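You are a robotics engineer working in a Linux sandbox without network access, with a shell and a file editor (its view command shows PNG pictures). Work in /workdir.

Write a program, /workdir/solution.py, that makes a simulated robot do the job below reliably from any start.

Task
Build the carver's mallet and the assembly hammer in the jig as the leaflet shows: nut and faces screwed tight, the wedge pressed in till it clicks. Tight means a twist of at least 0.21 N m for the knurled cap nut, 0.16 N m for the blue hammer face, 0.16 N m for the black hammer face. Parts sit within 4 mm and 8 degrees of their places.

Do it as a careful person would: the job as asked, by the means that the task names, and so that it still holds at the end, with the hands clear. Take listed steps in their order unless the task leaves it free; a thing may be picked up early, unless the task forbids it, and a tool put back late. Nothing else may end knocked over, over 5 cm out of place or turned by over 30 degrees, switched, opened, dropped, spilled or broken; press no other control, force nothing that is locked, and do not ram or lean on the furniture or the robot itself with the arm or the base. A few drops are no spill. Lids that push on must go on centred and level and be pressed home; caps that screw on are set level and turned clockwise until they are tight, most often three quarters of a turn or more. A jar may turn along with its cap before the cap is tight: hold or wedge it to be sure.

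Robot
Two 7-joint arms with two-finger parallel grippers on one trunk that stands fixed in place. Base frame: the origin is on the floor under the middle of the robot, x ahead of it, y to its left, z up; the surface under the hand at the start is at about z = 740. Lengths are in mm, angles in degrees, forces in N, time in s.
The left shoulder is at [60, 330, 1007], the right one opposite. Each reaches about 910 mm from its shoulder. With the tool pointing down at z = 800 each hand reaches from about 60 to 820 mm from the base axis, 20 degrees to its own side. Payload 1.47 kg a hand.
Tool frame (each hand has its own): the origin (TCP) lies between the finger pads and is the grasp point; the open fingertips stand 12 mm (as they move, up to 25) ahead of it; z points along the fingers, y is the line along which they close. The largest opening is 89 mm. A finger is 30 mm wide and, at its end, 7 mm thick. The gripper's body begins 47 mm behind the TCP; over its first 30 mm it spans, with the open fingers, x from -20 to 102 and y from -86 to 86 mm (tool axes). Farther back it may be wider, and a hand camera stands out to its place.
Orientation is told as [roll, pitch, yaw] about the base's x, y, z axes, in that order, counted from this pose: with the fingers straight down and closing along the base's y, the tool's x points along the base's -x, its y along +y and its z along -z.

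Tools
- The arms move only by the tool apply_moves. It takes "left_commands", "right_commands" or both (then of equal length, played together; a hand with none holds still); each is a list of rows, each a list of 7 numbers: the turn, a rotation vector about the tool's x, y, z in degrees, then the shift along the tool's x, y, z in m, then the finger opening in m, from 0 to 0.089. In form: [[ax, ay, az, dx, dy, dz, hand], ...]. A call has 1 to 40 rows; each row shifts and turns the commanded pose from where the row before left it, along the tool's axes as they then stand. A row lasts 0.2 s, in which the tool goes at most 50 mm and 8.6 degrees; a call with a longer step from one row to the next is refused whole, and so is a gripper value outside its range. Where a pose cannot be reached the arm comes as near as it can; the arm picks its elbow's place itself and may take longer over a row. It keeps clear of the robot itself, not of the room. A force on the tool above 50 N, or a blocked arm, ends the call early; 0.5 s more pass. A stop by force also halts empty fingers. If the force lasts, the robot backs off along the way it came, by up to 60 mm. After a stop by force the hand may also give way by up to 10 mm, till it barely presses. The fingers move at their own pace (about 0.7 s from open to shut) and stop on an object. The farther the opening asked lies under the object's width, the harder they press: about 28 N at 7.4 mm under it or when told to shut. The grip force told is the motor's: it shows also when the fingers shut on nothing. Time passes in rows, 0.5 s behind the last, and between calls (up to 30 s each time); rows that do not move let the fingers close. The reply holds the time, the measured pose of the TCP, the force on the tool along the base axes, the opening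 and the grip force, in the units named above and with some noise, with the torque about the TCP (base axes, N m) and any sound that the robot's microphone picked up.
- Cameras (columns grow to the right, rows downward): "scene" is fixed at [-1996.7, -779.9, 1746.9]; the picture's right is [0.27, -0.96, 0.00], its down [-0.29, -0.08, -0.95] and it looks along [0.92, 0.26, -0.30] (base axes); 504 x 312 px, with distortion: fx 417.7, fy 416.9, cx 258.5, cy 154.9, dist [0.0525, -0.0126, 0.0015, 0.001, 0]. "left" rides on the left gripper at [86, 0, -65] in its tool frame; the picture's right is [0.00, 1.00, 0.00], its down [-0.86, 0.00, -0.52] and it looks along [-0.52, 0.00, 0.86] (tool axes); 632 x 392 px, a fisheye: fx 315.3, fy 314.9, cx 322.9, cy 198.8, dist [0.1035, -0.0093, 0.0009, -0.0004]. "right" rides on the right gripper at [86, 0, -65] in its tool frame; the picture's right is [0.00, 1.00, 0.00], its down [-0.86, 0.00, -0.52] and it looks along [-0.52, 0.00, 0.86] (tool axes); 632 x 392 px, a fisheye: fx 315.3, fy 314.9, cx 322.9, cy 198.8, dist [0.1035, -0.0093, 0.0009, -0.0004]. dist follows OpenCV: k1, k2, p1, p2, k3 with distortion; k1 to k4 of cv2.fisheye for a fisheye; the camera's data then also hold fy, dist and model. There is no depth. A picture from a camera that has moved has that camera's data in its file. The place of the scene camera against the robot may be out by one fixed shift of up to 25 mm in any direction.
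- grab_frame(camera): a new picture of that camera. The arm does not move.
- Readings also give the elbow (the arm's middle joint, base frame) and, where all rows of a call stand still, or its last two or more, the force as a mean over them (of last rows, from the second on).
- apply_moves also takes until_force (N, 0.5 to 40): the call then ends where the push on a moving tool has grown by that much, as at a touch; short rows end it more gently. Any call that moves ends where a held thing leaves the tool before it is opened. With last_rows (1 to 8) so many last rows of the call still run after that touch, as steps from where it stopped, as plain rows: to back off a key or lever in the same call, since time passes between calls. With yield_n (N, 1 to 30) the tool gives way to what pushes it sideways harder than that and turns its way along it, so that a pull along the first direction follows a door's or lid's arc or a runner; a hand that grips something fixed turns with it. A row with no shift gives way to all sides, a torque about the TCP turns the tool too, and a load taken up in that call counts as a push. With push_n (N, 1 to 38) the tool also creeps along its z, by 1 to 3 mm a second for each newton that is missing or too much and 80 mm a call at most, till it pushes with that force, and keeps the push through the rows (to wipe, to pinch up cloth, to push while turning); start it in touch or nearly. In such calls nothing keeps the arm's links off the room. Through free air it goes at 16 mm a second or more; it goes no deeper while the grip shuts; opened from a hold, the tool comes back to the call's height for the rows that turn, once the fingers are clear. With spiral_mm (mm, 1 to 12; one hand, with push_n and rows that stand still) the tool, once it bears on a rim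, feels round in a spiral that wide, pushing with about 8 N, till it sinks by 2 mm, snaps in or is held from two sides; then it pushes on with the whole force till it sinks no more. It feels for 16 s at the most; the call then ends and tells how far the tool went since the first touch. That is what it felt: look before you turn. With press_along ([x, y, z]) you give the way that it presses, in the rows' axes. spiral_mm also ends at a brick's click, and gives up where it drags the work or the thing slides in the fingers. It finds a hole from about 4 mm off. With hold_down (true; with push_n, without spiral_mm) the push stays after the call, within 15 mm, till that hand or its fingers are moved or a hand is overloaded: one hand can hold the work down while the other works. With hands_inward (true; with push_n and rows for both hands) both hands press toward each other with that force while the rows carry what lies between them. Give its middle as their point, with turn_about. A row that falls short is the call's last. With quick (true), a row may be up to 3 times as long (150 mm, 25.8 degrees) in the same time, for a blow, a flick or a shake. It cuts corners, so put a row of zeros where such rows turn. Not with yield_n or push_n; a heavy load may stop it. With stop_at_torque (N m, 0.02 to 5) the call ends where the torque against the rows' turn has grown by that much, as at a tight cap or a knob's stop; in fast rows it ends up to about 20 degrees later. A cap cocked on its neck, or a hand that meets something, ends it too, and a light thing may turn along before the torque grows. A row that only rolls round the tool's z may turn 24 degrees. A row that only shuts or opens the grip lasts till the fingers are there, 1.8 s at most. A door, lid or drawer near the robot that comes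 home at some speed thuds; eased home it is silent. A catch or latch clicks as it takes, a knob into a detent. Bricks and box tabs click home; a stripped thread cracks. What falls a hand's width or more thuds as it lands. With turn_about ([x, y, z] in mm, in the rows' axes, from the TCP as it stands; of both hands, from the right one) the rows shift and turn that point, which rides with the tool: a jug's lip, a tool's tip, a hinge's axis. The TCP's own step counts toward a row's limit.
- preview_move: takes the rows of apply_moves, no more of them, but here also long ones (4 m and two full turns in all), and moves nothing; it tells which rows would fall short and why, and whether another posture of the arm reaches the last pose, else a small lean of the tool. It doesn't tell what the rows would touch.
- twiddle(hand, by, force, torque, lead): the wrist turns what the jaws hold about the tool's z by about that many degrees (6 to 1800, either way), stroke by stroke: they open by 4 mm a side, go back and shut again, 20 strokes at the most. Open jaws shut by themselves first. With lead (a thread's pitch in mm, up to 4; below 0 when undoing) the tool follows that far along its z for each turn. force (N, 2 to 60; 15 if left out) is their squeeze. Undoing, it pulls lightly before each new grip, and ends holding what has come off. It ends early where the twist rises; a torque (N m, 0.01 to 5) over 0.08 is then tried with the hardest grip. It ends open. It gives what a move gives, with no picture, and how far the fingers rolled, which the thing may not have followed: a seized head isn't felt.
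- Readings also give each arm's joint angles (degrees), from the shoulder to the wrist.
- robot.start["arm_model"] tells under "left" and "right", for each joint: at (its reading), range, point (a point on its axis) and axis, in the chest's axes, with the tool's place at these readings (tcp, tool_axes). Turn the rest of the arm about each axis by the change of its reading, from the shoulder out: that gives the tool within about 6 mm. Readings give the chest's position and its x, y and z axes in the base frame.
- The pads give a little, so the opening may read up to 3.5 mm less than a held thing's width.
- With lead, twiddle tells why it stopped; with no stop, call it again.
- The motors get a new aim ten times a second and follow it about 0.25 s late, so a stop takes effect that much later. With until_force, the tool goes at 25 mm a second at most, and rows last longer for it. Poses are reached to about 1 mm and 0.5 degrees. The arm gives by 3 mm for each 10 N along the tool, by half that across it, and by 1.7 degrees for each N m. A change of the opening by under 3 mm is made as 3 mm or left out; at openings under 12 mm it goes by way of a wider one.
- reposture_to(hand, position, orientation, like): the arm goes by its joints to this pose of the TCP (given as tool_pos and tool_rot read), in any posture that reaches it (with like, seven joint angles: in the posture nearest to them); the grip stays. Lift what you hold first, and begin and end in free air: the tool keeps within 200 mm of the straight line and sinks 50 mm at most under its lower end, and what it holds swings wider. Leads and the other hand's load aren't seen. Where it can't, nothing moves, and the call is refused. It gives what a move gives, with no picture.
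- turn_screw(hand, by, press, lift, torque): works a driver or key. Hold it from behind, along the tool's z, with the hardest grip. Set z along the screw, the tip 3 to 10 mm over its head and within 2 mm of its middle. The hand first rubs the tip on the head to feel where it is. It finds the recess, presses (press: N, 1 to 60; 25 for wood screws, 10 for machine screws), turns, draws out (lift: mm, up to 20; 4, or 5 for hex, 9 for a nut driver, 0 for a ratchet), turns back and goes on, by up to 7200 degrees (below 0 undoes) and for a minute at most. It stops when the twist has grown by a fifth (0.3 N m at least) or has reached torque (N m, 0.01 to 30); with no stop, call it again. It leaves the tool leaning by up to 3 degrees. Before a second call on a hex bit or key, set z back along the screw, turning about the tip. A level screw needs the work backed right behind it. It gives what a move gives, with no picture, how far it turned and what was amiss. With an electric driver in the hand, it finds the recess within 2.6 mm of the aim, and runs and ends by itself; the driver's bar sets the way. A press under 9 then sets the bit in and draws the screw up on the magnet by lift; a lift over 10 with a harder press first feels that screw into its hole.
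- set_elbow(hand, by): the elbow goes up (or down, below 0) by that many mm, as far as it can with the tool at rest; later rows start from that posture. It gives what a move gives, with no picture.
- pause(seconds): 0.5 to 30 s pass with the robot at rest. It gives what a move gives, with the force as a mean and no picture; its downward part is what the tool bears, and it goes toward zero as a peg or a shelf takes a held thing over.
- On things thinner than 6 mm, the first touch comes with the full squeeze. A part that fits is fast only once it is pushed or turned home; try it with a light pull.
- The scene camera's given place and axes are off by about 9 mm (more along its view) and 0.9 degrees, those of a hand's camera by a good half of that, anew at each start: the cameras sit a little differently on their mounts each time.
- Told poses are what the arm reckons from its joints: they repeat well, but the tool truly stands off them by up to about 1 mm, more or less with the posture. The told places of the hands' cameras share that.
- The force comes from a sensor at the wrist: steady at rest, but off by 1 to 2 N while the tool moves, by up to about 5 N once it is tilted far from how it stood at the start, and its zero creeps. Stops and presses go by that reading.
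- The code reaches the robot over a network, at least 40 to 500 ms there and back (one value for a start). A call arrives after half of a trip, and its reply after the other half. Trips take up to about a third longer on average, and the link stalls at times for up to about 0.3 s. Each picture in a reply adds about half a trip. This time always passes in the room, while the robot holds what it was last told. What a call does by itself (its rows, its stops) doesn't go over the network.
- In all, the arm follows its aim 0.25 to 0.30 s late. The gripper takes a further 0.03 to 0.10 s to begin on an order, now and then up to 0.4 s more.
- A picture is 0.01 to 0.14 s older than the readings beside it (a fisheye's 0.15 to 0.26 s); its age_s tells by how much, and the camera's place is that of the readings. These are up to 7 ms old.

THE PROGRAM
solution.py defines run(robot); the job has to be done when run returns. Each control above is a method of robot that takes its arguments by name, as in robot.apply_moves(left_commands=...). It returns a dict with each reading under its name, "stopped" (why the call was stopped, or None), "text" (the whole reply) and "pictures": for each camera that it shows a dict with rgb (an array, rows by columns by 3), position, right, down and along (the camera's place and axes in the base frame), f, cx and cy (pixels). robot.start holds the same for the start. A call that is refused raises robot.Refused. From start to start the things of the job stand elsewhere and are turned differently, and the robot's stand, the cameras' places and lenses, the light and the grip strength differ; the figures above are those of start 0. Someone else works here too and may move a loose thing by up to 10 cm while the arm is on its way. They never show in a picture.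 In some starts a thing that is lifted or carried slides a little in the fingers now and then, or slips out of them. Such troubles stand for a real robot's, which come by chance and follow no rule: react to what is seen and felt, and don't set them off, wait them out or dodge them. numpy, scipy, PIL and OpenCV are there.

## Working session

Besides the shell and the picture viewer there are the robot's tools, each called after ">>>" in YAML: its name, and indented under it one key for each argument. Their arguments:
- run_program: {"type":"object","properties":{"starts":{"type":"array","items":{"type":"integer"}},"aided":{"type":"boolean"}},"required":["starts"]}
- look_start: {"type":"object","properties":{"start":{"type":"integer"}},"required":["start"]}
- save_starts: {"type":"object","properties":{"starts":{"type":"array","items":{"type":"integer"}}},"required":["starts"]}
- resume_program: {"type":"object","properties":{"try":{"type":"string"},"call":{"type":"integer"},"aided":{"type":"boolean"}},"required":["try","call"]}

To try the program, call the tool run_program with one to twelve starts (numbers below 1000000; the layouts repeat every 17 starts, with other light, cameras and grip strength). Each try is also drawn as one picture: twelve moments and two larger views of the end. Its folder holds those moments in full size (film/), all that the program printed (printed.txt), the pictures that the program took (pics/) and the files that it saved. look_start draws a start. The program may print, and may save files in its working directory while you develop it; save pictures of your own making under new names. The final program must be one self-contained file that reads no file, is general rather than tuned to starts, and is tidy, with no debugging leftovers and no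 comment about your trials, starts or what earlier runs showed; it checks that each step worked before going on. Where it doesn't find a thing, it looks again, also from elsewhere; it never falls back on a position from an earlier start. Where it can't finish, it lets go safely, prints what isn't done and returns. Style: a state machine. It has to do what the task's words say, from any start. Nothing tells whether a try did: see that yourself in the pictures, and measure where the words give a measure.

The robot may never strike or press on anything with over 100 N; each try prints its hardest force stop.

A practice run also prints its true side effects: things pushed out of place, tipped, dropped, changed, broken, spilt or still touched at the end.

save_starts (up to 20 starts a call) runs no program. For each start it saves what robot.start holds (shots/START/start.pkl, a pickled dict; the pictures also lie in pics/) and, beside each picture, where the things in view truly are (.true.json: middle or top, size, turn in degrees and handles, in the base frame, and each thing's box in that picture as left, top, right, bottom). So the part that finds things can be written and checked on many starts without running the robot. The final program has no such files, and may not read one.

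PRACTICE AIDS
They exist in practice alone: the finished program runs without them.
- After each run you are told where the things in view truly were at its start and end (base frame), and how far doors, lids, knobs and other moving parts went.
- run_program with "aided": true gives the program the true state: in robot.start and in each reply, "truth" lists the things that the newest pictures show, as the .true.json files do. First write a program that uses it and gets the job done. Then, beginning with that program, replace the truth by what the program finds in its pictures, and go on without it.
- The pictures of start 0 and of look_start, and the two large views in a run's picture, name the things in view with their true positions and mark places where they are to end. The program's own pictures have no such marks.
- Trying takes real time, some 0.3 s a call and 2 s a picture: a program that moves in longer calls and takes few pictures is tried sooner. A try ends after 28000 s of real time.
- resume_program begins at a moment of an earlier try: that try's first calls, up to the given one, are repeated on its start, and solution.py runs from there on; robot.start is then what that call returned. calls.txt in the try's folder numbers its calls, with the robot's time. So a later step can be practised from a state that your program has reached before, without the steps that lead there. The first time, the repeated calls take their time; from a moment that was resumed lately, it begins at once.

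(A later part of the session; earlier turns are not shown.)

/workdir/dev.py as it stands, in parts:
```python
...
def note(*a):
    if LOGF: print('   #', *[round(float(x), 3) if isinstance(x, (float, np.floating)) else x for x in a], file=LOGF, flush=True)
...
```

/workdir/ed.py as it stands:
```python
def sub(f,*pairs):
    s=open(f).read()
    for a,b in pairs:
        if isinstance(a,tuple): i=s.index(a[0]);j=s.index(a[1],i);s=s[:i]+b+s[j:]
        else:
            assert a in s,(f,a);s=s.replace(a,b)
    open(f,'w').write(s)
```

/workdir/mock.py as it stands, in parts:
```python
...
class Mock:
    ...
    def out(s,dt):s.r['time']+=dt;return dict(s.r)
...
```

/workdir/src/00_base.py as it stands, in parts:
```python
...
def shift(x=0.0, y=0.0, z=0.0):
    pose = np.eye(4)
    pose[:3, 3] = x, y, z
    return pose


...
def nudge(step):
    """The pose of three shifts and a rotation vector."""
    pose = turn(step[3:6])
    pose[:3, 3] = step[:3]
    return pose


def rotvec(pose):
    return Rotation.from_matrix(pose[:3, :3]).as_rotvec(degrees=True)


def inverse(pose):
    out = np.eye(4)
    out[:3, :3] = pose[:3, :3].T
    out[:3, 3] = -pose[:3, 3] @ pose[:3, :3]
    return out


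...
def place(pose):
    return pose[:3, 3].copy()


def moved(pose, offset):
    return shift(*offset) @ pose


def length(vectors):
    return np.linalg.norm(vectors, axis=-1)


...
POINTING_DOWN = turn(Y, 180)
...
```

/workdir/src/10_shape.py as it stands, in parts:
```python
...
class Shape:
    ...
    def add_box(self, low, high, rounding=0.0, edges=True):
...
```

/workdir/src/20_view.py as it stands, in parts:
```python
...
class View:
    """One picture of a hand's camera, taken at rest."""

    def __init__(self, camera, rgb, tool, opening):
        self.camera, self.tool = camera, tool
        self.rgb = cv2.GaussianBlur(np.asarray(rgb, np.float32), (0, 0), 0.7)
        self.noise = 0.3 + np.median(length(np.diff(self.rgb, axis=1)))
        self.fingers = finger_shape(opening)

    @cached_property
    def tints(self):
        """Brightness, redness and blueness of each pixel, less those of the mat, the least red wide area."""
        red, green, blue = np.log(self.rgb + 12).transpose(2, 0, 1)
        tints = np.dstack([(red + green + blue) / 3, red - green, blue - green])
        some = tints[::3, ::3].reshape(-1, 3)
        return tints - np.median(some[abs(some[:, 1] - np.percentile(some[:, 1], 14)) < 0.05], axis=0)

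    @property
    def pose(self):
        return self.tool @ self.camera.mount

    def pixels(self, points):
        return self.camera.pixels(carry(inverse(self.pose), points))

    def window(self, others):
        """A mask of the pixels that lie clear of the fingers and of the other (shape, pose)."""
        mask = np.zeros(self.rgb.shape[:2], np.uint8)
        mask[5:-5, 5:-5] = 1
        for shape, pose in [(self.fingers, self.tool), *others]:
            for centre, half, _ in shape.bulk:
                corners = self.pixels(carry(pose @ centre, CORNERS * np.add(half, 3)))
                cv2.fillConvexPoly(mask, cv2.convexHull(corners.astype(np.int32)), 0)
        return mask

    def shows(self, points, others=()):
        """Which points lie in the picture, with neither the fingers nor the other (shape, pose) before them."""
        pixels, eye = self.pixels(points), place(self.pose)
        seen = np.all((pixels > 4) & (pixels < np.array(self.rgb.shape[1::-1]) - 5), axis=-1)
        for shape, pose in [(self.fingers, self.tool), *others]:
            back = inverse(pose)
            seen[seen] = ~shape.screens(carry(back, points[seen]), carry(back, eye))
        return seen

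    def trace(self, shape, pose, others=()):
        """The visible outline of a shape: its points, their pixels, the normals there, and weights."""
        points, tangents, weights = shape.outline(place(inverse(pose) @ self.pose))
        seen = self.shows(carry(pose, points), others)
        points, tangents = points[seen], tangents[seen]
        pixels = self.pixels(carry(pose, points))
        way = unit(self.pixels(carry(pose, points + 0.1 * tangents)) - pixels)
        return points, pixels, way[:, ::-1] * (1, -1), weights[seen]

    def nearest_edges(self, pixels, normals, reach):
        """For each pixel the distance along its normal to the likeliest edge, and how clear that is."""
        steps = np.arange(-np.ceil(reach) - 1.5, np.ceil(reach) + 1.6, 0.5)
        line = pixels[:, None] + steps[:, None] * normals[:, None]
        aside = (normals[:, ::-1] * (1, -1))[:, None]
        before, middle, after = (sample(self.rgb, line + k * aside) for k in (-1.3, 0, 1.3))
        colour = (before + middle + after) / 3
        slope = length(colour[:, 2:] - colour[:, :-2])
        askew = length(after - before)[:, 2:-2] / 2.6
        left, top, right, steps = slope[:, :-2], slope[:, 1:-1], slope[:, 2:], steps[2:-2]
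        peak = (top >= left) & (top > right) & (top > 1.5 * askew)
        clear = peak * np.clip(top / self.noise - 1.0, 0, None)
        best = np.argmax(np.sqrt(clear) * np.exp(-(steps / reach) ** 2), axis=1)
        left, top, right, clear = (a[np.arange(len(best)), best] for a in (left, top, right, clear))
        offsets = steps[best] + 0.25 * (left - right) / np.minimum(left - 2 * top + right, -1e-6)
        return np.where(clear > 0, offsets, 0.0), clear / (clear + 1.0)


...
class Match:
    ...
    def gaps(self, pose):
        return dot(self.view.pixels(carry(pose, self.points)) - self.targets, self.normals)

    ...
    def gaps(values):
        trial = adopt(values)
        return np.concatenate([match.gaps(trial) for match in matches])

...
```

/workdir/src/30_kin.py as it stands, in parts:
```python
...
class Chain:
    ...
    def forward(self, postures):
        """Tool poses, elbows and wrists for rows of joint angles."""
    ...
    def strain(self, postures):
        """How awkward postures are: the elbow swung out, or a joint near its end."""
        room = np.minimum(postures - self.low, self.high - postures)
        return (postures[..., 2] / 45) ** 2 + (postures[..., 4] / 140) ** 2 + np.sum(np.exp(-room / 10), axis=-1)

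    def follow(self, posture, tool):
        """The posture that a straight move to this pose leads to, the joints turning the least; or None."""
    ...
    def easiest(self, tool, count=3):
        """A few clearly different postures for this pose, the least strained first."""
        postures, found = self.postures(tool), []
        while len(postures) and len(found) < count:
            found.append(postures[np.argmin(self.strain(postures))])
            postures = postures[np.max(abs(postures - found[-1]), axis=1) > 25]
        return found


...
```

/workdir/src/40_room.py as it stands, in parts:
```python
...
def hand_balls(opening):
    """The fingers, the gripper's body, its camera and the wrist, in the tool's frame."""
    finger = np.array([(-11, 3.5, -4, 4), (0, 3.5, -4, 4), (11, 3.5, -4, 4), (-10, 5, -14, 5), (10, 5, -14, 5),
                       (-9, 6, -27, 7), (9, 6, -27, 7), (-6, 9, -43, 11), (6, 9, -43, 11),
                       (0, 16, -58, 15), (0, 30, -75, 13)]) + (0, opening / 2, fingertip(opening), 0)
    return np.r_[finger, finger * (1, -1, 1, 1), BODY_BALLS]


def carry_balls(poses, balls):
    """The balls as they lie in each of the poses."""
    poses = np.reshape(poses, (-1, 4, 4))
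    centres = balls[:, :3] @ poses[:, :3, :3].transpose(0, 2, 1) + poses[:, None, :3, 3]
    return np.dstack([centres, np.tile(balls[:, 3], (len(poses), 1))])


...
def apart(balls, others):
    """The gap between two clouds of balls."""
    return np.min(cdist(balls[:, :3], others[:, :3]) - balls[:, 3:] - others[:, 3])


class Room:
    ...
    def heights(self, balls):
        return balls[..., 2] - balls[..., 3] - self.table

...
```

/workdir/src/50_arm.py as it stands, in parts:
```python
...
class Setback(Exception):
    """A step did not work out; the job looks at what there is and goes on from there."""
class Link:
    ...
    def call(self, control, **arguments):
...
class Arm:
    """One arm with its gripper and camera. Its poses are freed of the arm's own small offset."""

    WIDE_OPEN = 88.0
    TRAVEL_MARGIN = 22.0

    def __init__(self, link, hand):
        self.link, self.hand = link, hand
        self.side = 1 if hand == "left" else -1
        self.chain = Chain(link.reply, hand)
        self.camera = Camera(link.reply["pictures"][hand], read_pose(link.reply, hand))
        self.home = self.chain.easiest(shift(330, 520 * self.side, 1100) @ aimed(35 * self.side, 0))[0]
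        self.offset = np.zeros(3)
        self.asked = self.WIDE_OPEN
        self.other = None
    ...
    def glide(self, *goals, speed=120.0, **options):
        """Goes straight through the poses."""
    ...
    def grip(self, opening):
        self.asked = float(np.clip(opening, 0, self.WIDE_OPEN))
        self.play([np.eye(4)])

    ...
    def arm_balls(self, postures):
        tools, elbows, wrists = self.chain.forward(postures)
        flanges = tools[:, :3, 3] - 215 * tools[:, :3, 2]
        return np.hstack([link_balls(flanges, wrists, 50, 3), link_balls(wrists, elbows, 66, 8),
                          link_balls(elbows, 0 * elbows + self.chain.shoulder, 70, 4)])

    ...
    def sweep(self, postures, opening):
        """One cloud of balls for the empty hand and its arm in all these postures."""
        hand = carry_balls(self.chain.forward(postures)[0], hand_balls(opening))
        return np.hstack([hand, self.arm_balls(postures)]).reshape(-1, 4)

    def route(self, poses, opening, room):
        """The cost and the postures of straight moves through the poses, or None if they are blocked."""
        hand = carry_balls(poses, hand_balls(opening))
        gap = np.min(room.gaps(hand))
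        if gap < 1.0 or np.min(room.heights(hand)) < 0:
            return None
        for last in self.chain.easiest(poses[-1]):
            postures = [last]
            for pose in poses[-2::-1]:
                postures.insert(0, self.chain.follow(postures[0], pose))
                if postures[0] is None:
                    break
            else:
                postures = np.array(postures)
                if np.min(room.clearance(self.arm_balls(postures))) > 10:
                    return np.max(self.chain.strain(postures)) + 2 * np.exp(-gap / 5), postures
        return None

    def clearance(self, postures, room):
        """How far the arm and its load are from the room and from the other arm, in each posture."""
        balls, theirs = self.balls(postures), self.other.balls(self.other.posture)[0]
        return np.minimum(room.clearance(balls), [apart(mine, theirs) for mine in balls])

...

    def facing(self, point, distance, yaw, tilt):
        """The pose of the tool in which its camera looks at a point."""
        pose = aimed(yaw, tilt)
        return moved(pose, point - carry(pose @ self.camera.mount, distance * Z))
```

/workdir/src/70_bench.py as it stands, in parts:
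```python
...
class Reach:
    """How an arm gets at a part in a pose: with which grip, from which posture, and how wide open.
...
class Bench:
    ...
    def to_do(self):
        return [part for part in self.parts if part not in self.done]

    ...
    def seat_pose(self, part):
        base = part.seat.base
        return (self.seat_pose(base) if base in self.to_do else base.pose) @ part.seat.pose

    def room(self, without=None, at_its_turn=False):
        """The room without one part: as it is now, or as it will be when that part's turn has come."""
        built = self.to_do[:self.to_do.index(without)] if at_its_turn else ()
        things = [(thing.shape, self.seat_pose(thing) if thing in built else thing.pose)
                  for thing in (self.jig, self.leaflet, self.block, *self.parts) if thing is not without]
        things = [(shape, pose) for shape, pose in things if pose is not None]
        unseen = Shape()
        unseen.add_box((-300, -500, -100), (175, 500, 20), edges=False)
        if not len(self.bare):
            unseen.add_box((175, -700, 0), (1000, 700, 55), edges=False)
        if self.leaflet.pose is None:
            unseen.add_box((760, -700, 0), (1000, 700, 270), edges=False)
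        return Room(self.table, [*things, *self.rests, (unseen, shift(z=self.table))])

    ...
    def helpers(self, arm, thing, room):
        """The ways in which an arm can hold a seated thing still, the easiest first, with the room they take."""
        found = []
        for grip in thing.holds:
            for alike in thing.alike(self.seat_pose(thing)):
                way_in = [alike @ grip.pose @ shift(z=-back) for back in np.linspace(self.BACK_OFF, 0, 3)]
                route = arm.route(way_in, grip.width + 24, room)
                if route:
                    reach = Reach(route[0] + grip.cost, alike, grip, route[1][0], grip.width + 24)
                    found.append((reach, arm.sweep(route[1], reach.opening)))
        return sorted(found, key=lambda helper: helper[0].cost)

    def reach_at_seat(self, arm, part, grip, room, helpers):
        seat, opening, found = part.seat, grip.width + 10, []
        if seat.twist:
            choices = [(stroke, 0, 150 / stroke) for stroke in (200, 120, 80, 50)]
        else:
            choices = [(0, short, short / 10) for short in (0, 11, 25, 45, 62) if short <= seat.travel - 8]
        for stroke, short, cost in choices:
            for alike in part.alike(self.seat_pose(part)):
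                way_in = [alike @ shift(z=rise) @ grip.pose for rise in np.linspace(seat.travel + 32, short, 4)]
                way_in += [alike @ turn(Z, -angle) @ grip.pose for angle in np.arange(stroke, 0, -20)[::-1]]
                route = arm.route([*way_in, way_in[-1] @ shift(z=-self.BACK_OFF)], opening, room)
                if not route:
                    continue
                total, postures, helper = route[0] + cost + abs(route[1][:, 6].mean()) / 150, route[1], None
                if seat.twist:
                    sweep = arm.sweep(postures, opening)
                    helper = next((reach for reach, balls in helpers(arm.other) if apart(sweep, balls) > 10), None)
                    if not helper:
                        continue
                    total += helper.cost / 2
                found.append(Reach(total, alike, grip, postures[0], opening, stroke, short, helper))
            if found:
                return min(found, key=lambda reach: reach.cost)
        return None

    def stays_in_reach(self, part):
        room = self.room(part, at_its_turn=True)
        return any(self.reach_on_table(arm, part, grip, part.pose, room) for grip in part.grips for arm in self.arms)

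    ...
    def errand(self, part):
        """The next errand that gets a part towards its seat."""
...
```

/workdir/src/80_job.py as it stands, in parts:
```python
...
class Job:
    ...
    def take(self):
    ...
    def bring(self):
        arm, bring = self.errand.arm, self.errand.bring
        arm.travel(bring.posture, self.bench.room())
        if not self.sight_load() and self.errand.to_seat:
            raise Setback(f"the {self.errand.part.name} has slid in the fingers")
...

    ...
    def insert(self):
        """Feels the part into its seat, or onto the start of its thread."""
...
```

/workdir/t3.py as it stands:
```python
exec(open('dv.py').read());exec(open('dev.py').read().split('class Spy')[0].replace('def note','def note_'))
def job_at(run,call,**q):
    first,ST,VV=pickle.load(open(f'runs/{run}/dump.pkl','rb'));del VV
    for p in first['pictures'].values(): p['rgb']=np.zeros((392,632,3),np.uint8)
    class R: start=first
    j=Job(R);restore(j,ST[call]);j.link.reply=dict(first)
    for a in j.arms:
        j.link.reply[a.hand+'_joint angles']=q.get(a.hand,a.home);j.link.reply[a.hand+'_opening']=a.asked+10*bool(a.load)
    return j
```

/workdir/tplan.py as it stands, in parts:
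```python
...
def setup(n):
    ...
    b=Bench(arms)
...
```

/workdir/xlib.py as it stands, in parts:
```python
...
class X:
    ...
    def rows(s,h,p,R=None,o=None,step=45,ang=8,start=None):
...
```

```bash
cd /workdir && cat > e1.py <<'EOF'
from ed import sub
sub('src/50_arm.py',
(("    def route(self", "    def facing(self"), '''    @cached_property
    def parked(self):
        return self.sweep(self.home, self.WIDE_OPEN)

    def route(self, poses, opening, room):
        """The cost and the postures of straight moves through the poses, or None if they are blocked."""
        hand = carry_balls(poses, hand_balls(opening))
        gap = np.min(room.gaps(hand))
        if gap < 1.0 or np.min(room.heights(hand)) < 0:
            return None
        for last in self.chain.easiest(poses[-1]):
            postures = [last]
            for pose in poses[-2::-1]:
                postures.insert(0, self.chain.follow(postures[0], pose))
                if postures[0] is None:
                    break
            else:
                postures = np.array(postures)
                if (np.min(room.clearance(self.arm_balls(postures))) > 10
                        and apart(self.sweep(postures, opening), self.other.parked) > 10):
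                    return np.max(self.chain.strain(postures)) + 2 * np.exp(-gap / 5), postures
        return None

    def clearances(self, postures, room):
        """How far the arm and its load are from the room, and from the other arm, in each posture."""
        balls, theirs = self.balls(postures), self.other.balls(self.other.posture)[0]
        return np.c_[room.clearance(balls), [apart(mine, theirs) for mine in balls]]

    def hop_is_clear(self, start, end, room, margins):
        """Whether the straight way between two postures keeps the margins asked for at its ends."""
        postures = np.linspace(start, end, int(length(end - start) / 3) + 2)
        track = self.chain.forward(postures)[0][:, None, :3, 3]
        needed = np.minimum(margins[0] + 0.2 * length(track - track[0]), margins[1] + 0.2 * length(track - track[-1]))
        return np.all(self.clearances(postures, room) > np.minimum(needed, self.TRAVEL_MARGIN))

    def way_to(self, goal, room):
        """Postures that lead to the goal by clear hops."""
        ends = np.array([self.posture, goal])
        margins = np.maximum(self.clearances(ends, room) - 3, [[-np.inf], [-3]])
        stops = [*ends, self.home]
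        for posture, pose in zip(ends, self.chain.forward(ends)[0]):
            for back, rise in ((60, 0), (140, 0), (0, 80), (60, 160), (60, room.table + 350 - pose[2, 3])):
                stops.append(self.chain.follow(posture, moved(pose @ shift(z=-back), rise * Z)))
        random = np.random.default_rng(0)
        stops = [stop for stop in stops if stop is not None]
        for extra in (0, 20, 50, 120):
            scattered = random.dirichlet([0.3] * len(stops), extra) @ stops + random.normal(0, 20, (extra, 7))
            nodes = np.r_[stops[2:], np.clip(scattered, self.chain.low, self.chain.high)]
            nodes = np.r_[ends, nodes[np.all(self.clearances(nodes, room) > self.TRAVEL_MARGIN, axis=1)]]
            needed = np.r_[margins, np.full((len(nodes) - 2, 2), self.TRAVEL_MARGIN)]
            times = 30 + np.max(abs(nodes[:, None] - nodes), axis=-1)
            while (after := shortest_path(times, indices=1, return_predecessors=True)[1])[0] >= 0:
                way, at = [], 0
                while at != 1 and self.hop_is_clear(nodes[at], nodes[after[at]], room, needed[[at, after[at]]]):
                    at = after[at]
                    way.append(nodes[at])
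                if at == 1:
                    return way
                times[at, after[at]] = times[after[at], at] = np.inf
        raise Setback(f"the {self.hand} arm finds no clear way")

    # ---- moves through free air

    def reposture(self, posture):
        pose = moved(self.chain.forward(posture)[0][0], self.offset) @ POINTING_DOWN
        angles = Rotation.from_matrix(pose[:3, :3]).as_euler("xyz", degrees=True)
        reply = self.link.call("reposture_to", hand=self.hand, position=place(pose).tolist(),
                               orientation=angles.tolist(), like=posture.tolist())
        return reply["stopped"] or (np.max(abs(self.posture - posture)) > 2 * self.STRAY and "wrong posture")

    def trace(self, track):
        """Goes through postures: by rows as far as these keep near them, else by a short change of posture."""
        posture, goals = self.posture, []
        for planned, pose in zip(track, self.chain.forward(track)[0]):
            posture = self.chain.follow(posture, pose)
            if posture is None or np.max(abs(posture - planned)) > self.STRAY:
                break
            goals.append(pose)
        rest = track[max(len(goals), 1):]
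        stopped = self.glide(*goals, speed=220) if goals else self.reposture(track[0])
        return stopped or (len(rest) and self.trace(rest))

    def travel(self, goal, room):
        if np.max(abs(goal - self.posture)) < self.STRAY and np.allclose(self.chain.forward(goal)[0], self.pose, atol=3):
            return
        track = []
        for start, end in itertools.pairwise([self.posture, *self.way_to(goal, room)]):
            steps = [inverse(a) @ b for a, b in itertools.pairwise(self.chain.forward(np.linspace(start, end, 11))[0])]
            count = max(max(length(place(step)) / 4, length(rotvec(step)) / 0.68) for step in steps)
            track += list(np.linspace(start, end, int(max(count, np.max(abs(end - start)) / 9)) + 2)[1:])
        stopped = self.trace(np.array(track)) or (np.max(abs(goal - self.posture)) > 8 and self.reposture(goal))
        note("travel", len(track), "off", np.round(self.posture - goal))
        if stopped:
            raise Setback(f"the {self.hand} arm was stopped on its way: {stopped}")

'''),
("    TRAVEL_MARGIN = 22.0\n", "    TRAVEL_MARGIN = 22.0\n    STRAY = 15.0\n"))
sub('src/70_bench.py',
("""        unseen.add_box((-300, -500, -100), (175, 500, 20), edges=False)
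""", """        unseen.add_box((-300, -500, -100), (175, 500, 20), edges=False)
        unseen.add_box((-135, -35, 0), (-65, 35, 900), edges=False)
        for x, y, _ in (arm.chain.shoulder for arm in self.arms):
            unseen.add_box((x - 70, y - 70, 0), (x + 70, y + 70, 165), edges=False)
"""))
EOF
python3 e1.py; grep -n "SETBACK" -B6 runs/019_start12/log.txt | head -30 | cut -c1-260;  grep -n "SETBACK" -B8 runs/019_start3/log.txt | head -30 | cut -c1-260
```

```text
125-84 150.5 apply r 3  [516.4, -169.8, 901.9] F [-0.8, 1.2, 0.1] M [-0.12, -0.08, -0.15] o 36.0 0.1 
126-85 151.7 pause r   [516.5, -169.7, 902.0] F [-0.8, 1.1, 0.1] M [-0.11, -0.08, -0.14] o 36.0 0.0 
127-86 pic right view 19
128-   # look 
129-== choose  after call 86 cpu 13
130-== approach brass cone left tilt 45 after call 86 cpu 14
131:   # SETBACK the right arm finds no clear way
132-== recover brass cone left tilt 45 after call 86 cpu 15
133-== choose  after call 86 cpu 15
134-== approach brass cone left tilt 45 after call 86 cpu 16
135:   # SETBACK the right arm finds no clear way
136-== recover brass cone left tilt 45 after call 86 cpu 16
137-== choose  after call 86 cpu 16
138-== approach brass cone left tilt 45 after call 86 cpu 17
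139:   # SETBACK the right arm finds no clear way
140-== recover brass cone left tilt 45 after call 86 cpu 18
141-== choose  after call 86 cpu 18
142-== approach brass cone left tilt 45 after call 86 cpu 19
143:   # SETBACK the right arm finds no clear way
144-== recover brass cone left tilt 45 after call 86 cpu 19
145-== choose  after call 86 cpu 19
146-== approach brass cone left tilt 45 after call 86 cpu 20
147:   # SETBACK the right arm finds no clear way
148-== recover brass cone left tilt 45 after call 86 cpu 21
149-== choose  after call 86 cpu 21
150-== approach brass cone left tilt 45 after call 86 cpu 22
151:   # SETBACK the right arm finds no clear way
152-== recover brass cone left tilt 45 after call 86 cpu 22
153-== choose  after call 86 cpu 22
154-== approach brass cone left tilt 45 after call 86 cpu 23
357-227 386.9 apply l 4  [438.2, -73.3, 827.7] F [-0.2, 0.1, -1.4] M [-0.03, -0.04, -0.01] o 32.0 24.7 q [ 46  17   0 132  -6   6   7]
358-== bring cap nut left tilt 25 after call 227 cpu 26
359-228 388.6 repos l   [420.1, -55.4, 1043.0] F [-0.3, 0.6, -1.2] M [-0.08, -0.06, -0.04] o 32.0 25.5 q [ 42  -8   5 122   0  41   2]
360-229 390.9 repos l   [672.7, 72.0, 1049.8] F [-0.4, 0.0, -0.8] M [0.0, -0.04, -0.02] o 32.0 24.8 q [ 50  30 -30  72  -6  66  57]
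361-230 392.1 pause l   [672.5, 71.4, 1050.1] F [-0.5, 0.2, -1.2] M [-0.02, -0.07, -0.04] o 32.0 25.4 
362-231 pic left view 45
363-   # in hand [0.07 0.06 0.04] [0.15 1.99 0.07] 0.774
364-== steady cap nut left tilt 25 after call 231 cpu 26
365:   # SETBACK the right arm finds no clear way
--
385-243 414.9 apply l 4  [438.6, -74.1, 828.1] F [-0.4, 0.5, -1.6] M [-0.09, -0.08, -0.02] o 32.0 27.1 q [ 46  17   1 132  -7   6   8]
386-== bring cap nut left tilt 25 after call 243 cpu 30
387-244 416.7 repos l   [420.3, -56.1, 1043.3] F [-0.3, 0.2, -1.3] M [-0.03, -0.06, 0.0] o 32.0 28.0 q [ 42  -8   5 123   0  40   2]
388-245 418.8 repos l   [672.5, 71.1, 1050.1] F [-0.4, 0.0, -0.9] M [0.0, -0.05, -0.02] o 32.0 27.3 q [ 50  30 -30  73  -7  66  58]
389-246 420.0 pause l   [672.6, 71.3, 1049.7] F [-0.5, -0.1, -0.9] M [0.02, -0.06, -0.02] o 32.0 27.2 
390-247 pic left view 48
391-   # in hand [-0.41 -0.01  0.37] [0.12 1.56 0.05] 0.77
392-== steady cap nut left tilt 25 after call 247 cpu 30
393:   # SETBACK the right arm finds no clear way
--
413-259 443.3 apply l 4  [439.3, -74.6, 828.6] F [-0.5, 0.2, -1.4] M [-0.04, -0.08, 0.0] o 32.0 25.4 q [ 46  17   0 131  -6   7   7]
414-== bring cap nut left tilt 25 after call 259 cpu 35
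415-260 444.9 repos l   [422.1, -56.1, 1043.5] F [-0.3, 0.5, -1.7] M [-0.09, -0.08, -0.02] o 32.0 25.1 q [ 43  -8   4 122   0  41   2]
416-261 447.2 repos l   [672.3, 71.7, 1050.0] F [-0.7, 0.0, -1.1] M [0.01, -0.1, -0.03] o 32.0 25.1 q [ 50  30 -29  73  -6  66  58]
417-262 448.4 pause l   [672.0, 71.4, 1050.1] F [-0.6, 0.0, -1.1] M [0.01, -0.08, -0.02] o 32.0 25.9 
418-263 pic left view 51
419-   # in hand [0.24 0.09 0.1 ] [0.17 1.73 0.08] 0.741
420-== steady cap nut left tilt 25 after call 263 cpu 35
421:   # SETBACK the right arm finds no clear way
--
```

```bash
cd /workdir && sed -n 118,126p runs/019_start12/log.txt | cut -c1-220; cat dv.py sv.py mock.py | head -60; cat > t4.py <<'EOF'
exec(open('t3.py').read())
j=job_at('019_start3',231,left=np.array([50,30,-30,72,-6,66,57.]))
a=j.arms[1];h=j.errand.bring.helper;room=j.bench.room()
print(h.posture,a.clearances(np.array([a.posture,h.posture]),room))
t=time.time()
try:print(np.round(a.way_to(h.posture,room)))
except Setback as s:print(s)
print(time.time()-t)
EOF
python3 t4.py
```

```text
   # in hand [0.98 0.37 0.27] [-0.   -1.72 -0.03] 0.933
== insert hammer handle right tilt 55 after call 80 cpu 13
81 143.8 apply r 2  [558.3, -169.7, 921.3] F [-0.9, 1.2, -0.5] M [-0.13, -0.07, -0.14] o 25.9 25.5 
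82 147.2 apply r 12 {'until_force': 8, 'yield_n': 2} [560.5, -169.5, 871.1] F [-0.6, 1.1, 0.5] M [-0.11, -0.1, -0.13] o 25.9 25.6 q [  18    7    1  136 -134   24  -32] stopped in row 12 (right hand): the force on the to
   # left to go [-3.3  -0.35  0.1 ]
== let_go hammer handle right tilt 55 after call 82 cpu 13
83 148.3 apply r 1  [560.4, -169.5, 871.1] F [-0.7, 1.3, 0.1] M [-0.12, -0.07, -0.15] o 36.0 0.0 
84 150.5 apply r 3  [516.4, -169.8, 901.9] F [-0.8, 1.2, 0.1] M [-0.12, -0.08, -0.15] o 36.0 0.1 
85 151.7 pause r   [516.5, -169.7, 902.0] F [-0.8, 1.1, 0.1] M [-0.11, -0.08, -0.14] o 36.0 0.0 
# views of a dev run
exec(open('sv.py').read())
def views(run):
    first,ST,VV=pickle.load(open(f'runs/{run}/dump.pkl','rb'));out=[]
    last=ST[max(ST)]
    cams={h:Camera(first['pictures'][h],read_pose(first,h)) for h in HANDS}
    for h,a in zip(HANDS,last['arms']):cams[h].correction=a[0]
    for d in VV:
        i=HANDS.index(d['hand']);v=View(cams[d['hand']],d['rgb'],moved(d['tool'],d['state']['arms'][i][1]-last['arms'][i][1]),d['opening']);v.raw=d['rgb'];v.d=d;v.tag=d['tag'];v.hand=d['hand'];v.call=d['call']
        v.truth={t['name']:t for t in d['truth'] or []};v.poses=d['state']['poses'];v.load_pose=d['state']['arms'][i][4];out.append(v)
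    return out
B=Bench([]);P={t.name:t for t in (B.jig,B.leaflet,B.block,*B.parts)}
def sheet(f,ims,n=3):
    ims=list(ims);save(f,[ims[k:k+n] for k in range(0,len(ims),n)])
def lab(im,t):
    im=np.ascontiguousarray(im);cv2.putText(im,str(t),(4,14),0,.45,(255,255,255),1,cv2.LINE_AA);return im
exec(open('ds.py').read())
import time
def load(n):
    st,shots=pickle.load(open(glob.glob(f'runs/*_start{n}/shots.pkl')[0],'rb'))
    cams={h:Camera(st['pictures'][h],read_pose(st,h)) for h in HANDS}
    shots=[(h,st['pictures'][h]['rgb'],read_pose(st,h),88.8,st['truth']) for h in HANDS]+shots
    V=[];T={}
    for h,rgb,tool,o,t in shots:
        v=View(cams[h],rgb,tool,o);v.raw=rgb;v.hand=h;V.append(v)
        for x in t:T[x['name']]=x
    return cams,V,T
TN={'mallet handle':'round mallet handle','hammer handle':'oval hammer handle','cap nut':'knurled cap nut','collar':'oval steel collar','hammer head':'banded hammer head','wedge':'red wedge','black face':'black hammer face','blue face':'blue hammer face'}
tn=lambda k:TN.get(k,k.replace(' ring',' head ring'))
# kinematic stand-in for the robot, to catch slips of the pen before a run
class Mock:
    class Refused(Exception):pass
    def __init__(s,n):
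        s.start=pickle.load(open(f'shots/{n}/start.pkl','rb'));s.r=dict(s.start);s.ch={h:Chain(s.start,h) for h in HANDS};s.r['stopped']=None;s.r['text']=''
    def out(s,dt):s.r['time']+=dt;return dict(s.r)
    def pause(s,seconds):return s.out(seconds)
    def grab_frame(s,camera):return {'pictures':s.start['pictures'],'truth':[]}
    def reposture_to(s,hand,position,orientation,like):
        dt=1+abs(np.array(like)-s.r[hand+'_joint angles']).max()/50
        s.r[hand+'_tool_pos']=position;s.r[hand+'_tool_rot']=orientation;s.r[hand+'_joint angles']=like;return s.out(dt)
[ 52.48  52.22   1.19  72.32 -68.38  68.86 -61.53] [[ 31.19 390.47]
 [ 22.58  76.84]]
[[ 37.  24.  42. 112. -57.  99. -46.]
 [ 52.  52.   1.  72. -68.  69. -62.]]
1.6957838535308838
```

```bash
cd /workdir && cat > e1.py <<'EOF'
from ed import sub
sub('src/50_arm.py',
("    TRAVEL_MARGIN = 22.0\n",""),
("""room, margins):
        \"\"\"Whether the straight way between two postures keeps the margins asked for at its ends.\"\"\"""",
"""room, margins, roomy):
        \"\"\"Whether the straight way between two postures keeps the margins at its ends, and more between them.\"\"\""""),
("np.minimum(needed, self.TRAVEL_MARGIN))","np.minimum(needed, roomy))"),
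("for extra in (0, 20, 50, 120):","for extra, roomy in ((0, 22), (20, 22), (50, 22), (50, 15), (120, 10)):"),
("> self.TRAVEL_MARGIN, axis=1","> roomy, axis=1"),
("2), self.TRAVEL_MARGIN)]","2), roomy)]"))
EOF
python3 e1.py; cat >> mock.py <<'EOF'
    def apply_moves(s,left_commands=None,right_commands=None,**k):
        h='left' if left_commands else 'right';rows=left_commands or right_commands;c=s.ch[h]
        q=np.array(s.r[h+'_joint angles'],float);p=c.forward(q)[0][0];lo,hi=c.low,c.high;c.low,c.high=lo-5,hi+5
        for r in rows:
            assert length(np.array(r[:3]))<8.6 and length(np.array(r[3:6]))<.05,r
            p=p@nudge([*(1000*np.array(r[3:6])),*r[:3]]);q=c.follow(q,p);assert q is not None
        c.low,c.high=lo,hi;s.put(h,q);s.r[h+'_opening']=rows[-1][6]*1000;s.n['rows']+=len(rows);s.n['calls']+=1
        return s.out(.7+.2*len(rows))
    def put(s,h,q):
        p=s.ch[h].forward(q)[0][0];s.r[h+'_joint angles']=q;s.r[h+'_tool_pos']=place(p);s.r[h+'_tool_rot']=Rotation.from_matrix((p@POINTING_DOWN)[:3,:3]).as_euler('xyz',degrees=True)
    n=Counter()
EOF
sed -i "s/^        dt=1+abs(np.array(like)/        s.n['repost']+=1;s.n['maxhop']=max(s.n['maxhop'],int(abs(np.array(like)-s.r[hand+'_joint angles']).max()))\n&/" mock.py
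cat > ttrav.py <<'EOF'
__name__='x';exec(open('tplan.py').read())
for n in map(int,sys.argv[1:]):
    link,arms,b=setup(n);o=[];t0=time.time();M=link.robot;M.n.clear();slow=0
    def go(a,q,w):
        global slow
        t=time.time()
        try:a.travel(q,b.room())
        except Setback as s:o.append(f'**{w} {p.name} {s} {a.clearances(np.array([a.posture,q]),b.room()).round().tolist()}');M.put(a.hand,q);link.reply=M.out(0)
        slow=max(slow,time.time()-t)
    for _ in range(30):
        if not b.to_do:break
        p=([p for p in b.to_do if not b.stays_in_reach(p)] or b.to_do)[0]
        try:e=b.errand(p)
        except Setback as s:o.append('**'+p.name+' FAIL**');p.pose=b.seat_pose(p);b.done.append(p);continue
        a=e.arm;go(a.other,a.other.home,'park');go(a,e.fetch.posture,'fetch');a.grip(e.fetch.grip.width)
        a.load,a.load_pose,p.pose=p,inverse(e.fetch.grip.pose),None;go(a,e.bring.posture,'bring')
        if e.bring.helper:go(a.other,e.bring.helper.posture,'help');a.other.grip(e.bring.helper.opening)
        if e.to_seat:
            a.glide(e.bring.pose@shift(z=e.bring.short)@e.bring.grip.pose);a.glide(a.pose@shift(z=-55));b.done.append(p);p.pose=b.seat_pose(p)
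        else:p.pose=e.bring.pose;o.append('relay '+p.name)
        if e.fetch.cost+e.bring.cost>13:o.append('%s %.0f'%(p.name,e.fetch.cost+e.bring.cost))
        a.load=None;a.grip(e.bring.opening)
    print(n,'%.0fs'%(time.time()-t0),'slow %.1f'%slow,'sim %.0f'%M.r['time'],dict(M.n),' | '.join(o),flush=True)
EOF
(python3 ttrav.py 0 1 2 3 4 5 6 7 8 > o1.txt 2>&1 & python3 ttrav.py 9 10 11 12 13 14 15 16 > o2.txt 2>&1; wait); cat o1.txt o2.txt | cut -c1-400
```

```text
Traceback (most recent call last):
  File "/workdir/ttrav.py", line 1, in <module>
    __name__='x';exec(open('tplan.py').read())
                 ~~~~^^^^^^^^^^^^^^^^^^^^^^^^^
  File "<string>", line 1, in <module>
  File "<string>", line 1, in <module>
  File "<string>", line 5, in <module>
  File "src/60_things.py", line 20, in <module>
    @dataclass(eq=False)
     ~~~~~~~~~^^^^^^^^^^
AttributeError: 'NoneType' object has no attribute '__dict__'. Did you mean: '__dir__'?
Traceback (most recent call last):
  File "/workdir/ttrav.py", line 1, in <module>
    __name__='x';exec(open('tplan.py').read())
                 ~~~~^^^^^^^^^^^^^^^^^^^^^^^^^
  File "<string>", line 1, in <module>
  File "<string>", line 1, in <module>
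  File "<string>", line 5, in <module>
  File "src/60_things.py", line 20, in <module>
    @dataclass(eq=False)
     ~~~~~~~~~^^^^^^^^^^
AttributeError: 'NoneType' object has no attribute '__dict__'. Did you mean: '__dir__'?
```

```bash
cd /workdir && sed -i "1s/.*/exec(open('tplan.py').read().split('if __name__')[0])/" ttrav.py; export OMP_NUM_THREADS=1 OPENBLAS_NUM_THREADS=1; (python3 ttrav.py 0 1 2 3 4 5 6 7 8 > o1.txt 2>&1 & python3 ttrav.py 9 10 11 12 13 14 15 16 > o2.txt 2>&1; wait); cat o1.txt o2.txt | cut -c1-400
```

```text
Traceback (most recent call last):
  File "/workdir/ttrav.py", line 15, in <module>
    a=e.arm;go(a.other,a.other.home,'park');go(a,e.fetch.posture,'fetch');a.grip(e.fetch.grip.width)
            ~~^^^^^^^^^^^^^^^^^^^^^^^^^^^^^
  File "/workdir/ttrav.py", line 7, in go
    try:a.travel(q,b.room())
        ~~~~~~~~^^^^^^^^^^^^
  File "src/50_arm.py", line 207, in travel
    for start, end in itertools.pairwise([self.posture, *self.way_to(goal, room)]):
                                                         ~~~~~~~~~~~^^^^^^^^^^^^
  File "src/50_arm.py", line 174, in way_to
    while at != 1 and self.hop_is_clear(nodes[at], nodes[after[at]], room, needed[[at, after[at]]]):
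                      ~~~~~~~~~~~~~~~~~^^^^^^^^^^^^^^^^^^^^^^^^^^^^^^^^^^^^^^^^^^^^^^^^^^^^^^^^^^^^
TypeError: Arm.hop_is_clear() missing 1 required positional argument: 'roomy'
Traceback (most recent call last):
  File "/workdir/ttrav.py", line 15, in <module>
    a=e.arm;go(a.other,a.other.home,'park');go(a,e.fetch.posture,'fetch');a.grip(e.fetch.grip.width)
            ~~^^^^^^^^^^^^^^^^^^^^^^^^^^^^^
  File "/workdir/ttrav.py", line 7, in go
    try:a.travel(q,b.room())
        ~~~~~~~~^^^^^^^^^^^^
  File "src/50_arm.py", line 207, in travel
    for start, end in itertools.pairwise([self.posture, *self.way_to(goal, room)]):
                                                         ~~~~~~~~~~~^^^^^^^^^^^^
  File "src/50_arm.py", line 174, in way_to
    while at != 1 and self.hop_is_clear(nodes[at], nodes[after[at]], room, needed[[at, after[at]]]):
                      ~~~~~~~~~~~~~~~~~^^^^^^^^^^^^^^^^^^^^^^^^^^^^^^^^^^^^^^^^^^^^^^^^^^^^^^^^^^^^
TypeError: Arm.hop_is_clear() missing 1 required positional argument: 'roomy'
```

```bash
cd /workdir && cat > e1.py <<'EOF'
from ed import sub
sub('src/50_arm.py',
("def hop_is_clear(self, start, end, room, margins, roomy):","def hop_is_clear(self, ends, margins, roomy, room):"),
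("np.linspace(start, end, int(length(end - start) / 3) + 2)","np.linspace(*ends, int(length(ends[1] - ends[0]) / 3) + 2)"),
(("                way, at = [], 0","        raise Setback(f\"the {self.hand} arm finds"),"""                way, hop = [], [0, after[0]]
                while self.hop_is_clear(nodes[hop], needed[hop], roomy, room):
                    way.append(nodes[hop[1]])
                    if hop[1] == 1:
                        return way
                    hop = [hop[1], after[hop[1]]]
                times[hop, hop[::-1]] = np.inf
"""))
EOF
python3 e1.py; export OMP_NUM_THREADS=1 OPENBLAS_NUM_THREADS=1; (python3 ttrav.py 0 1 2 3 4 5 6 7 8 > o1.txt 2>&1 & python3 ttrav.py 9 10 11 12 13 14 15 16 > o2.txt 2>&1; wait); cat o1.txt o2.txt | cut -c1-400
```

```text
Traceback (most recent call last):
  File "/workdir/ttrav.py", line 15, in <module>
    a=e.arm;go(a.other,a.other.home,'park');go(a,e.fetch.posture,'fetch');a.grip(e.fetch.grip.width)
            ~~^^^^^^^^^^^^^^^^^^^^^^^^^^^^^
  File "/workdir/ttrav.py", line 7, in go
    try:a.travel(q,b.room())
        ~~~~~~~~^^^^^^^^^^^^
  File "src/50_arm.py", line 212, in travel
    note("travel", len(track), "off", np.round(self.posture - goal))
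    ^^^^
NameError: name 'note' is not defined. Did you mean: 'None'?
Traceback (most recent call last):
  File "/workdir/ttrav.py", line 15, in <module>
    a=e.arm;go(a.other,a.other.home,'park');go(a,e.fetch.posture,'fetch');a.grip(e.fetch.grip.width)
            ~~^^^^^^^^^^^^^^^^^^^^^^^^^^^^^
  File "/workdir/ttrav.py", line 7, in go
    try:a.travel(q,b.room())
        ~~~~~~~~^^^^^^^^^^^^
  File "src/50_arm.py", line 212, in travel
    note("travel", len(track), "off", np.round(self.posture - goal))
    ^^^^
NameError: name 'note' is not defined. Did you mean: 'None'?
```

```bash
cd /workdir && sed -i '1i note=lambda *a:None' ds.py; export OMP_NUM_THREADS=1 OPENBLAS_NUM_THREADS=1; (python3 ttrav.py 0 1 2 3 4 5 6 7 8 > o1.txt 2>&1 & python3 ttrav.py 9 10 11 12 13 14 15 16 > o2.txt 2>&1; wait); cat o1.txt o2.txt | tail -n 24| cut -c1-400
```

```text
0 25s slow 6.3 sim 429 {'rows': 1146, 'calls': 165, 'repost': 64, 'maxhop': 21} relay cream ring | **help cap nut the right arm finds no clear way [[32.0, 372.0], [23.0, 50.0]] | relay black face
1 18s slow 0.4 sim 424 {'rows': 1091, 'calls': 165, 'repost': 69, 'maxhop': 22} relay black face
2 23s slow 0.3 sim 438 {'rows': 1068, 'calls': 177, 'repost': 76, 'maxhop': 21} relay black face | relay blue face
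3 22s slow 2.7 sim 413 {'rows': 1032, 'calls': 165, 'repost': 69, 'maxhop': 22} relay black face
4 17s slow 0.4 sim 430 {'rows': 1195, 'calls': 159, 'repost': 61, 'maxhop': 20} relay black face
5 18s slow 0.2 sim 430 {'rows': 1097, 'calls': 167, 'repost': 71, 'maxhop': 21} relay black face
6 16s slow 0.3 sim 449 {'rows': 1182, 'calls': 171, 'repost': 71, 'maxhop': 21} relay black face
7 18s slow 1.3 sim 470 {'rows': 1250, 'calls': 173, 'repost': 76, 'maxhop': 20} relay black face
8 16s slow 0.3 sim 425 {'rows': 1140, 'calls': 160, 'repost': 65, 'maxhop': 21} relay black face
9 22s slow 3.3 sim 440 {'rows': 1190, 'calls': 162, 'repost': 69, 'maxhop': 21} relay black face
10 17s slow 0.3 sim 433 {'rows': 1128, 'calls': 166, 'repost': 70, 'maxhop': 21} relay black face
11 20s slow 2.6 sim 446 {'rows': 1128, 'calls': 171, 'repost': 78, 'maxhop': 21} relay black face
12 18s slow 0.3 sim 415 {'rows': 1079, 'calls': 167, 'repost': 63, 'maxhop': 19} relay wedge | relay black face
13 17s slow 0.3 sim 412 {'rows': 1154, 'calls': 149, 'repost': 60, 'maxhop': 20} relay black face
14 19s slow 2.5 sim 447 {'rows': 1203, 'calls': 166, 'repost': 69, 'maxhop': 20} relay black face
15 18s slow 0.4 sim 441 {'rows': 1162, 'calls': 168, 'repost': 69, 'maxhop': 22} relay yellow ring | relay black face
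16 17s slow 1.1 sim 458 {'rows': 1226, 'calls': 172, 'repost': 70, 'maxhop': 20} relay black face
```

```bash
cd /workdir && cat > t5.py <<'EOF'
exec(open('tplan.py').read().split('if __name__')[0])
link,arms,b=setup(0);M=link.robot
for p in b.parts[:10]:p.pose=b.seat_pose(p);b.done.append(p)
p=b.to_do[0];e=b.errand(p);a=e.arm;M.put(a.hand,e.bring.posture);M.put(a.other.hand,a.other.home);link.reply=M.out(0)
h=a.other;q=e.bring.helper.posture;pose=h.chain.forward(q)[0][0];room=b.room()
print(a.hand,q,pose,place(b.parts[0].pose),place(b.parts[1].pose))
for back,rise in ((0,0),(30,0),(60,0),(140,0),(0,80),(60,80),(60,160),(140,100),(200,200)):
    s=h.chain.follow(q,moved(pose@shift(z=-back),rise*Z));print(back,rise,s,s is not None and h.clearances(s,room))
EOF
python3 t5.py
```

```text
left [ 55.4   59.65  -6.53  59.54 -55.18  79.11 -62.84] [[ -0.35   0.71   0.61 625.04]
 [  0.35   0.71  -0.61  65.25]
 [ -0.87  -0.    -0.5  858.67]
 [  0.     0.     0.     1.  ]] [670.   20.3 750.3] [ 574.2 -120.2  750.3]
0 0 [ 55.4   59.65  -6.53  59.54 -55.18  79.11 -62.84] [[32.1  50.15]]
30 0 [ 57.47  59.47  -6.01  57.41 -54.38  82.4  -63.59] [[32.1 38.7]]
60 0 [ 59.54  59.86  -5.58  54.33 -53.6   85.9  -64.6 ] [[32.1  29.12]]
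140 0 [ 65.04  66.19  -5.28  37.14 -51.77  97.42 -70.08] [[32.1  13.66]]
0 80 [ 55.75  53.48  -6.53  58.3  -54.68  83.32 -69.  ] [[32.1  -0.03]]
60 80 [ 59.98  55.41  -5.93  50.34 -53.39  90.82 -71.49] [[ 32.1  -21.18]]
60 160 [ 60.26  56.57  -6.89  37.   -53.32  97.89 -81.48] [[ 32.1  -67.54]]
140 100 None False
200 200 None False
```

```bash
cd /workdir && cat > e1.py <<'EOF'
from ed import sub
sub('src/70_bench.py',
("the easiest first, with the room they take.","each with the room that it takes."),
("""        return sorted(found, key=lambda helper: helper[0].cost)
""","""        return found
"""),
(("                    helper = next((reach for","                found.append(Reach(total"),"""                    gaps = [(apart(sweep, balls), reach) for reach, balls in helpers(arm.other)]
                    costs = [(reach.cost / 2 + 5 * np.exp(-gap / 60), reach) for gap, reach in gaps if gap > 10]
                    if not costs:
                        continue
                    extra, helper = min(costs, key=lambda choice: choice[0])
                    total += extra
"""))
EOF
python3 e1.py; sed -i "s/^        if e.fetch.cost+e.bring.cost>13:.*/        if e.fetch.cost+e.bring.cost>13 or e.bring.helper:o.append('%s %s%d %.0f s%d'%(p.name[:5],a.hand[0],angle_between(e.fetch.grip.pose[:3,2],-Z)+.5,e.fetch.cost+e.bring.cost,e.bring.stroke)+(' h%d'%(angle_between(e.bring.helper.grip.pose[:3,2],-Z)+.5) if e.bring.helper else ''))/" ttrav.py;  export OMP_NUM_THREADS=1 OPENBLAS_NUM_THREADS=1; (python3 ttrav.py 0 1 2 3 4 5 6 7 8 > o1.txt 2>&1 & python3 ttrav.py 9 10 11 12 13 14 15 16 > o2.txt 2>&1; wait); cat o1.txt o2.txt | tail -n 24| sed 's/{.*}//' | cut -c1-400
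```

```text
0 20s slow 0.3 sim 450  relay cream ring | cap n l25 6 s120 h60 | relay black face | black l0 7 s120 h0 | relay blue face | blue  r0 6 s200 h25
1 18s slow 0.4 sim 424  cap n r0 5 s200 h60 | relay black face | black l0 7 s120 h0 | blue  r0 6 s200 h25
2 22s slow 0.3 sim 438  cap n r45 8 s120 h60 | relay black face | black l0 7 s120 h0 | relay blue face | blue  r0 6 s200 h25
3 21s slow 0.7 sim 427  cap n l25 5 s120 h60 | relay black face | black l0 8 s80 h0 | relay blue face | blue  r0 5 s200 h0
4 17s slow 0.3 sim 430  cap n l0 5 s200 h60 | relay black face | black l0 7 s120 h0 | blue  r0 5 s200 h0
5 18s slow 0.2 sim 430  cap n l25 6 s120 h60 | relay black face | black l0 7 s120 h0 | blue  r0 5 s200 h0
6 17s slow 0.3 sim 449  cap n l0 5 s200 h60 | relay black face | black l0 8 s80 h0 | blue  r0 5 s200 h0
7 21s slow 1.3 sim 470  cap n l0 5 s200 h60 | relay black face | black l0 7 s120 h0 | blue  r0 5 s200 h0
8 16s slow 0.3 sim 425  cap n l25 6 s120 h60 | relay black face | black l0 7 s120 h0 | blue  r0 6 s200 h25
9 22s slow 3.1 sim 440  cap n l0 5 s200 h60 | relay black face | black l0 8 s120 h0 | blue  r0 5 s200 h0
10 17s slow 0.3 sim 433  cap n l0 5 s200 h60 | relay black face | black l0 7 s120 h0 | blue  r0 5 s200 h0
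11 21s slow 2.3 sim 446  cap n l0 5 s200 h60 | relay black face | black l0 8 s120 h0 | blue  r0 5 s200 h0
12 16s slow 0.3 sim 415  cap n l25 6 s120 h60 | relay wedge | relay black face | black l0 7 s120 h0 | blue  r0 6 s200 h25
13 17s slow 0.3 sim 412  cap n l0 5 s200 h60 | relay black face | black l0 8 s80 h0 | blue  r0 5 s200 h0
14 17s slow 0.3 sim 447  cap n l0 6 s200 h60 | relay black face | black l0 7 s120 h0 | blue  r0 5 s200 h0
15 18s slow 0.4 sim 441  relay yellow ring | cap n l0 5 s200 h60 | relay black face | black l0 7 s120 h0 | blue  r0 5 s200 h0
16 18s slow 1.1 sim 458  cap n l0 5 s200 h60 | relay black face | black l0 7 s120 h0 | blue  r0 5 s200 h0
```

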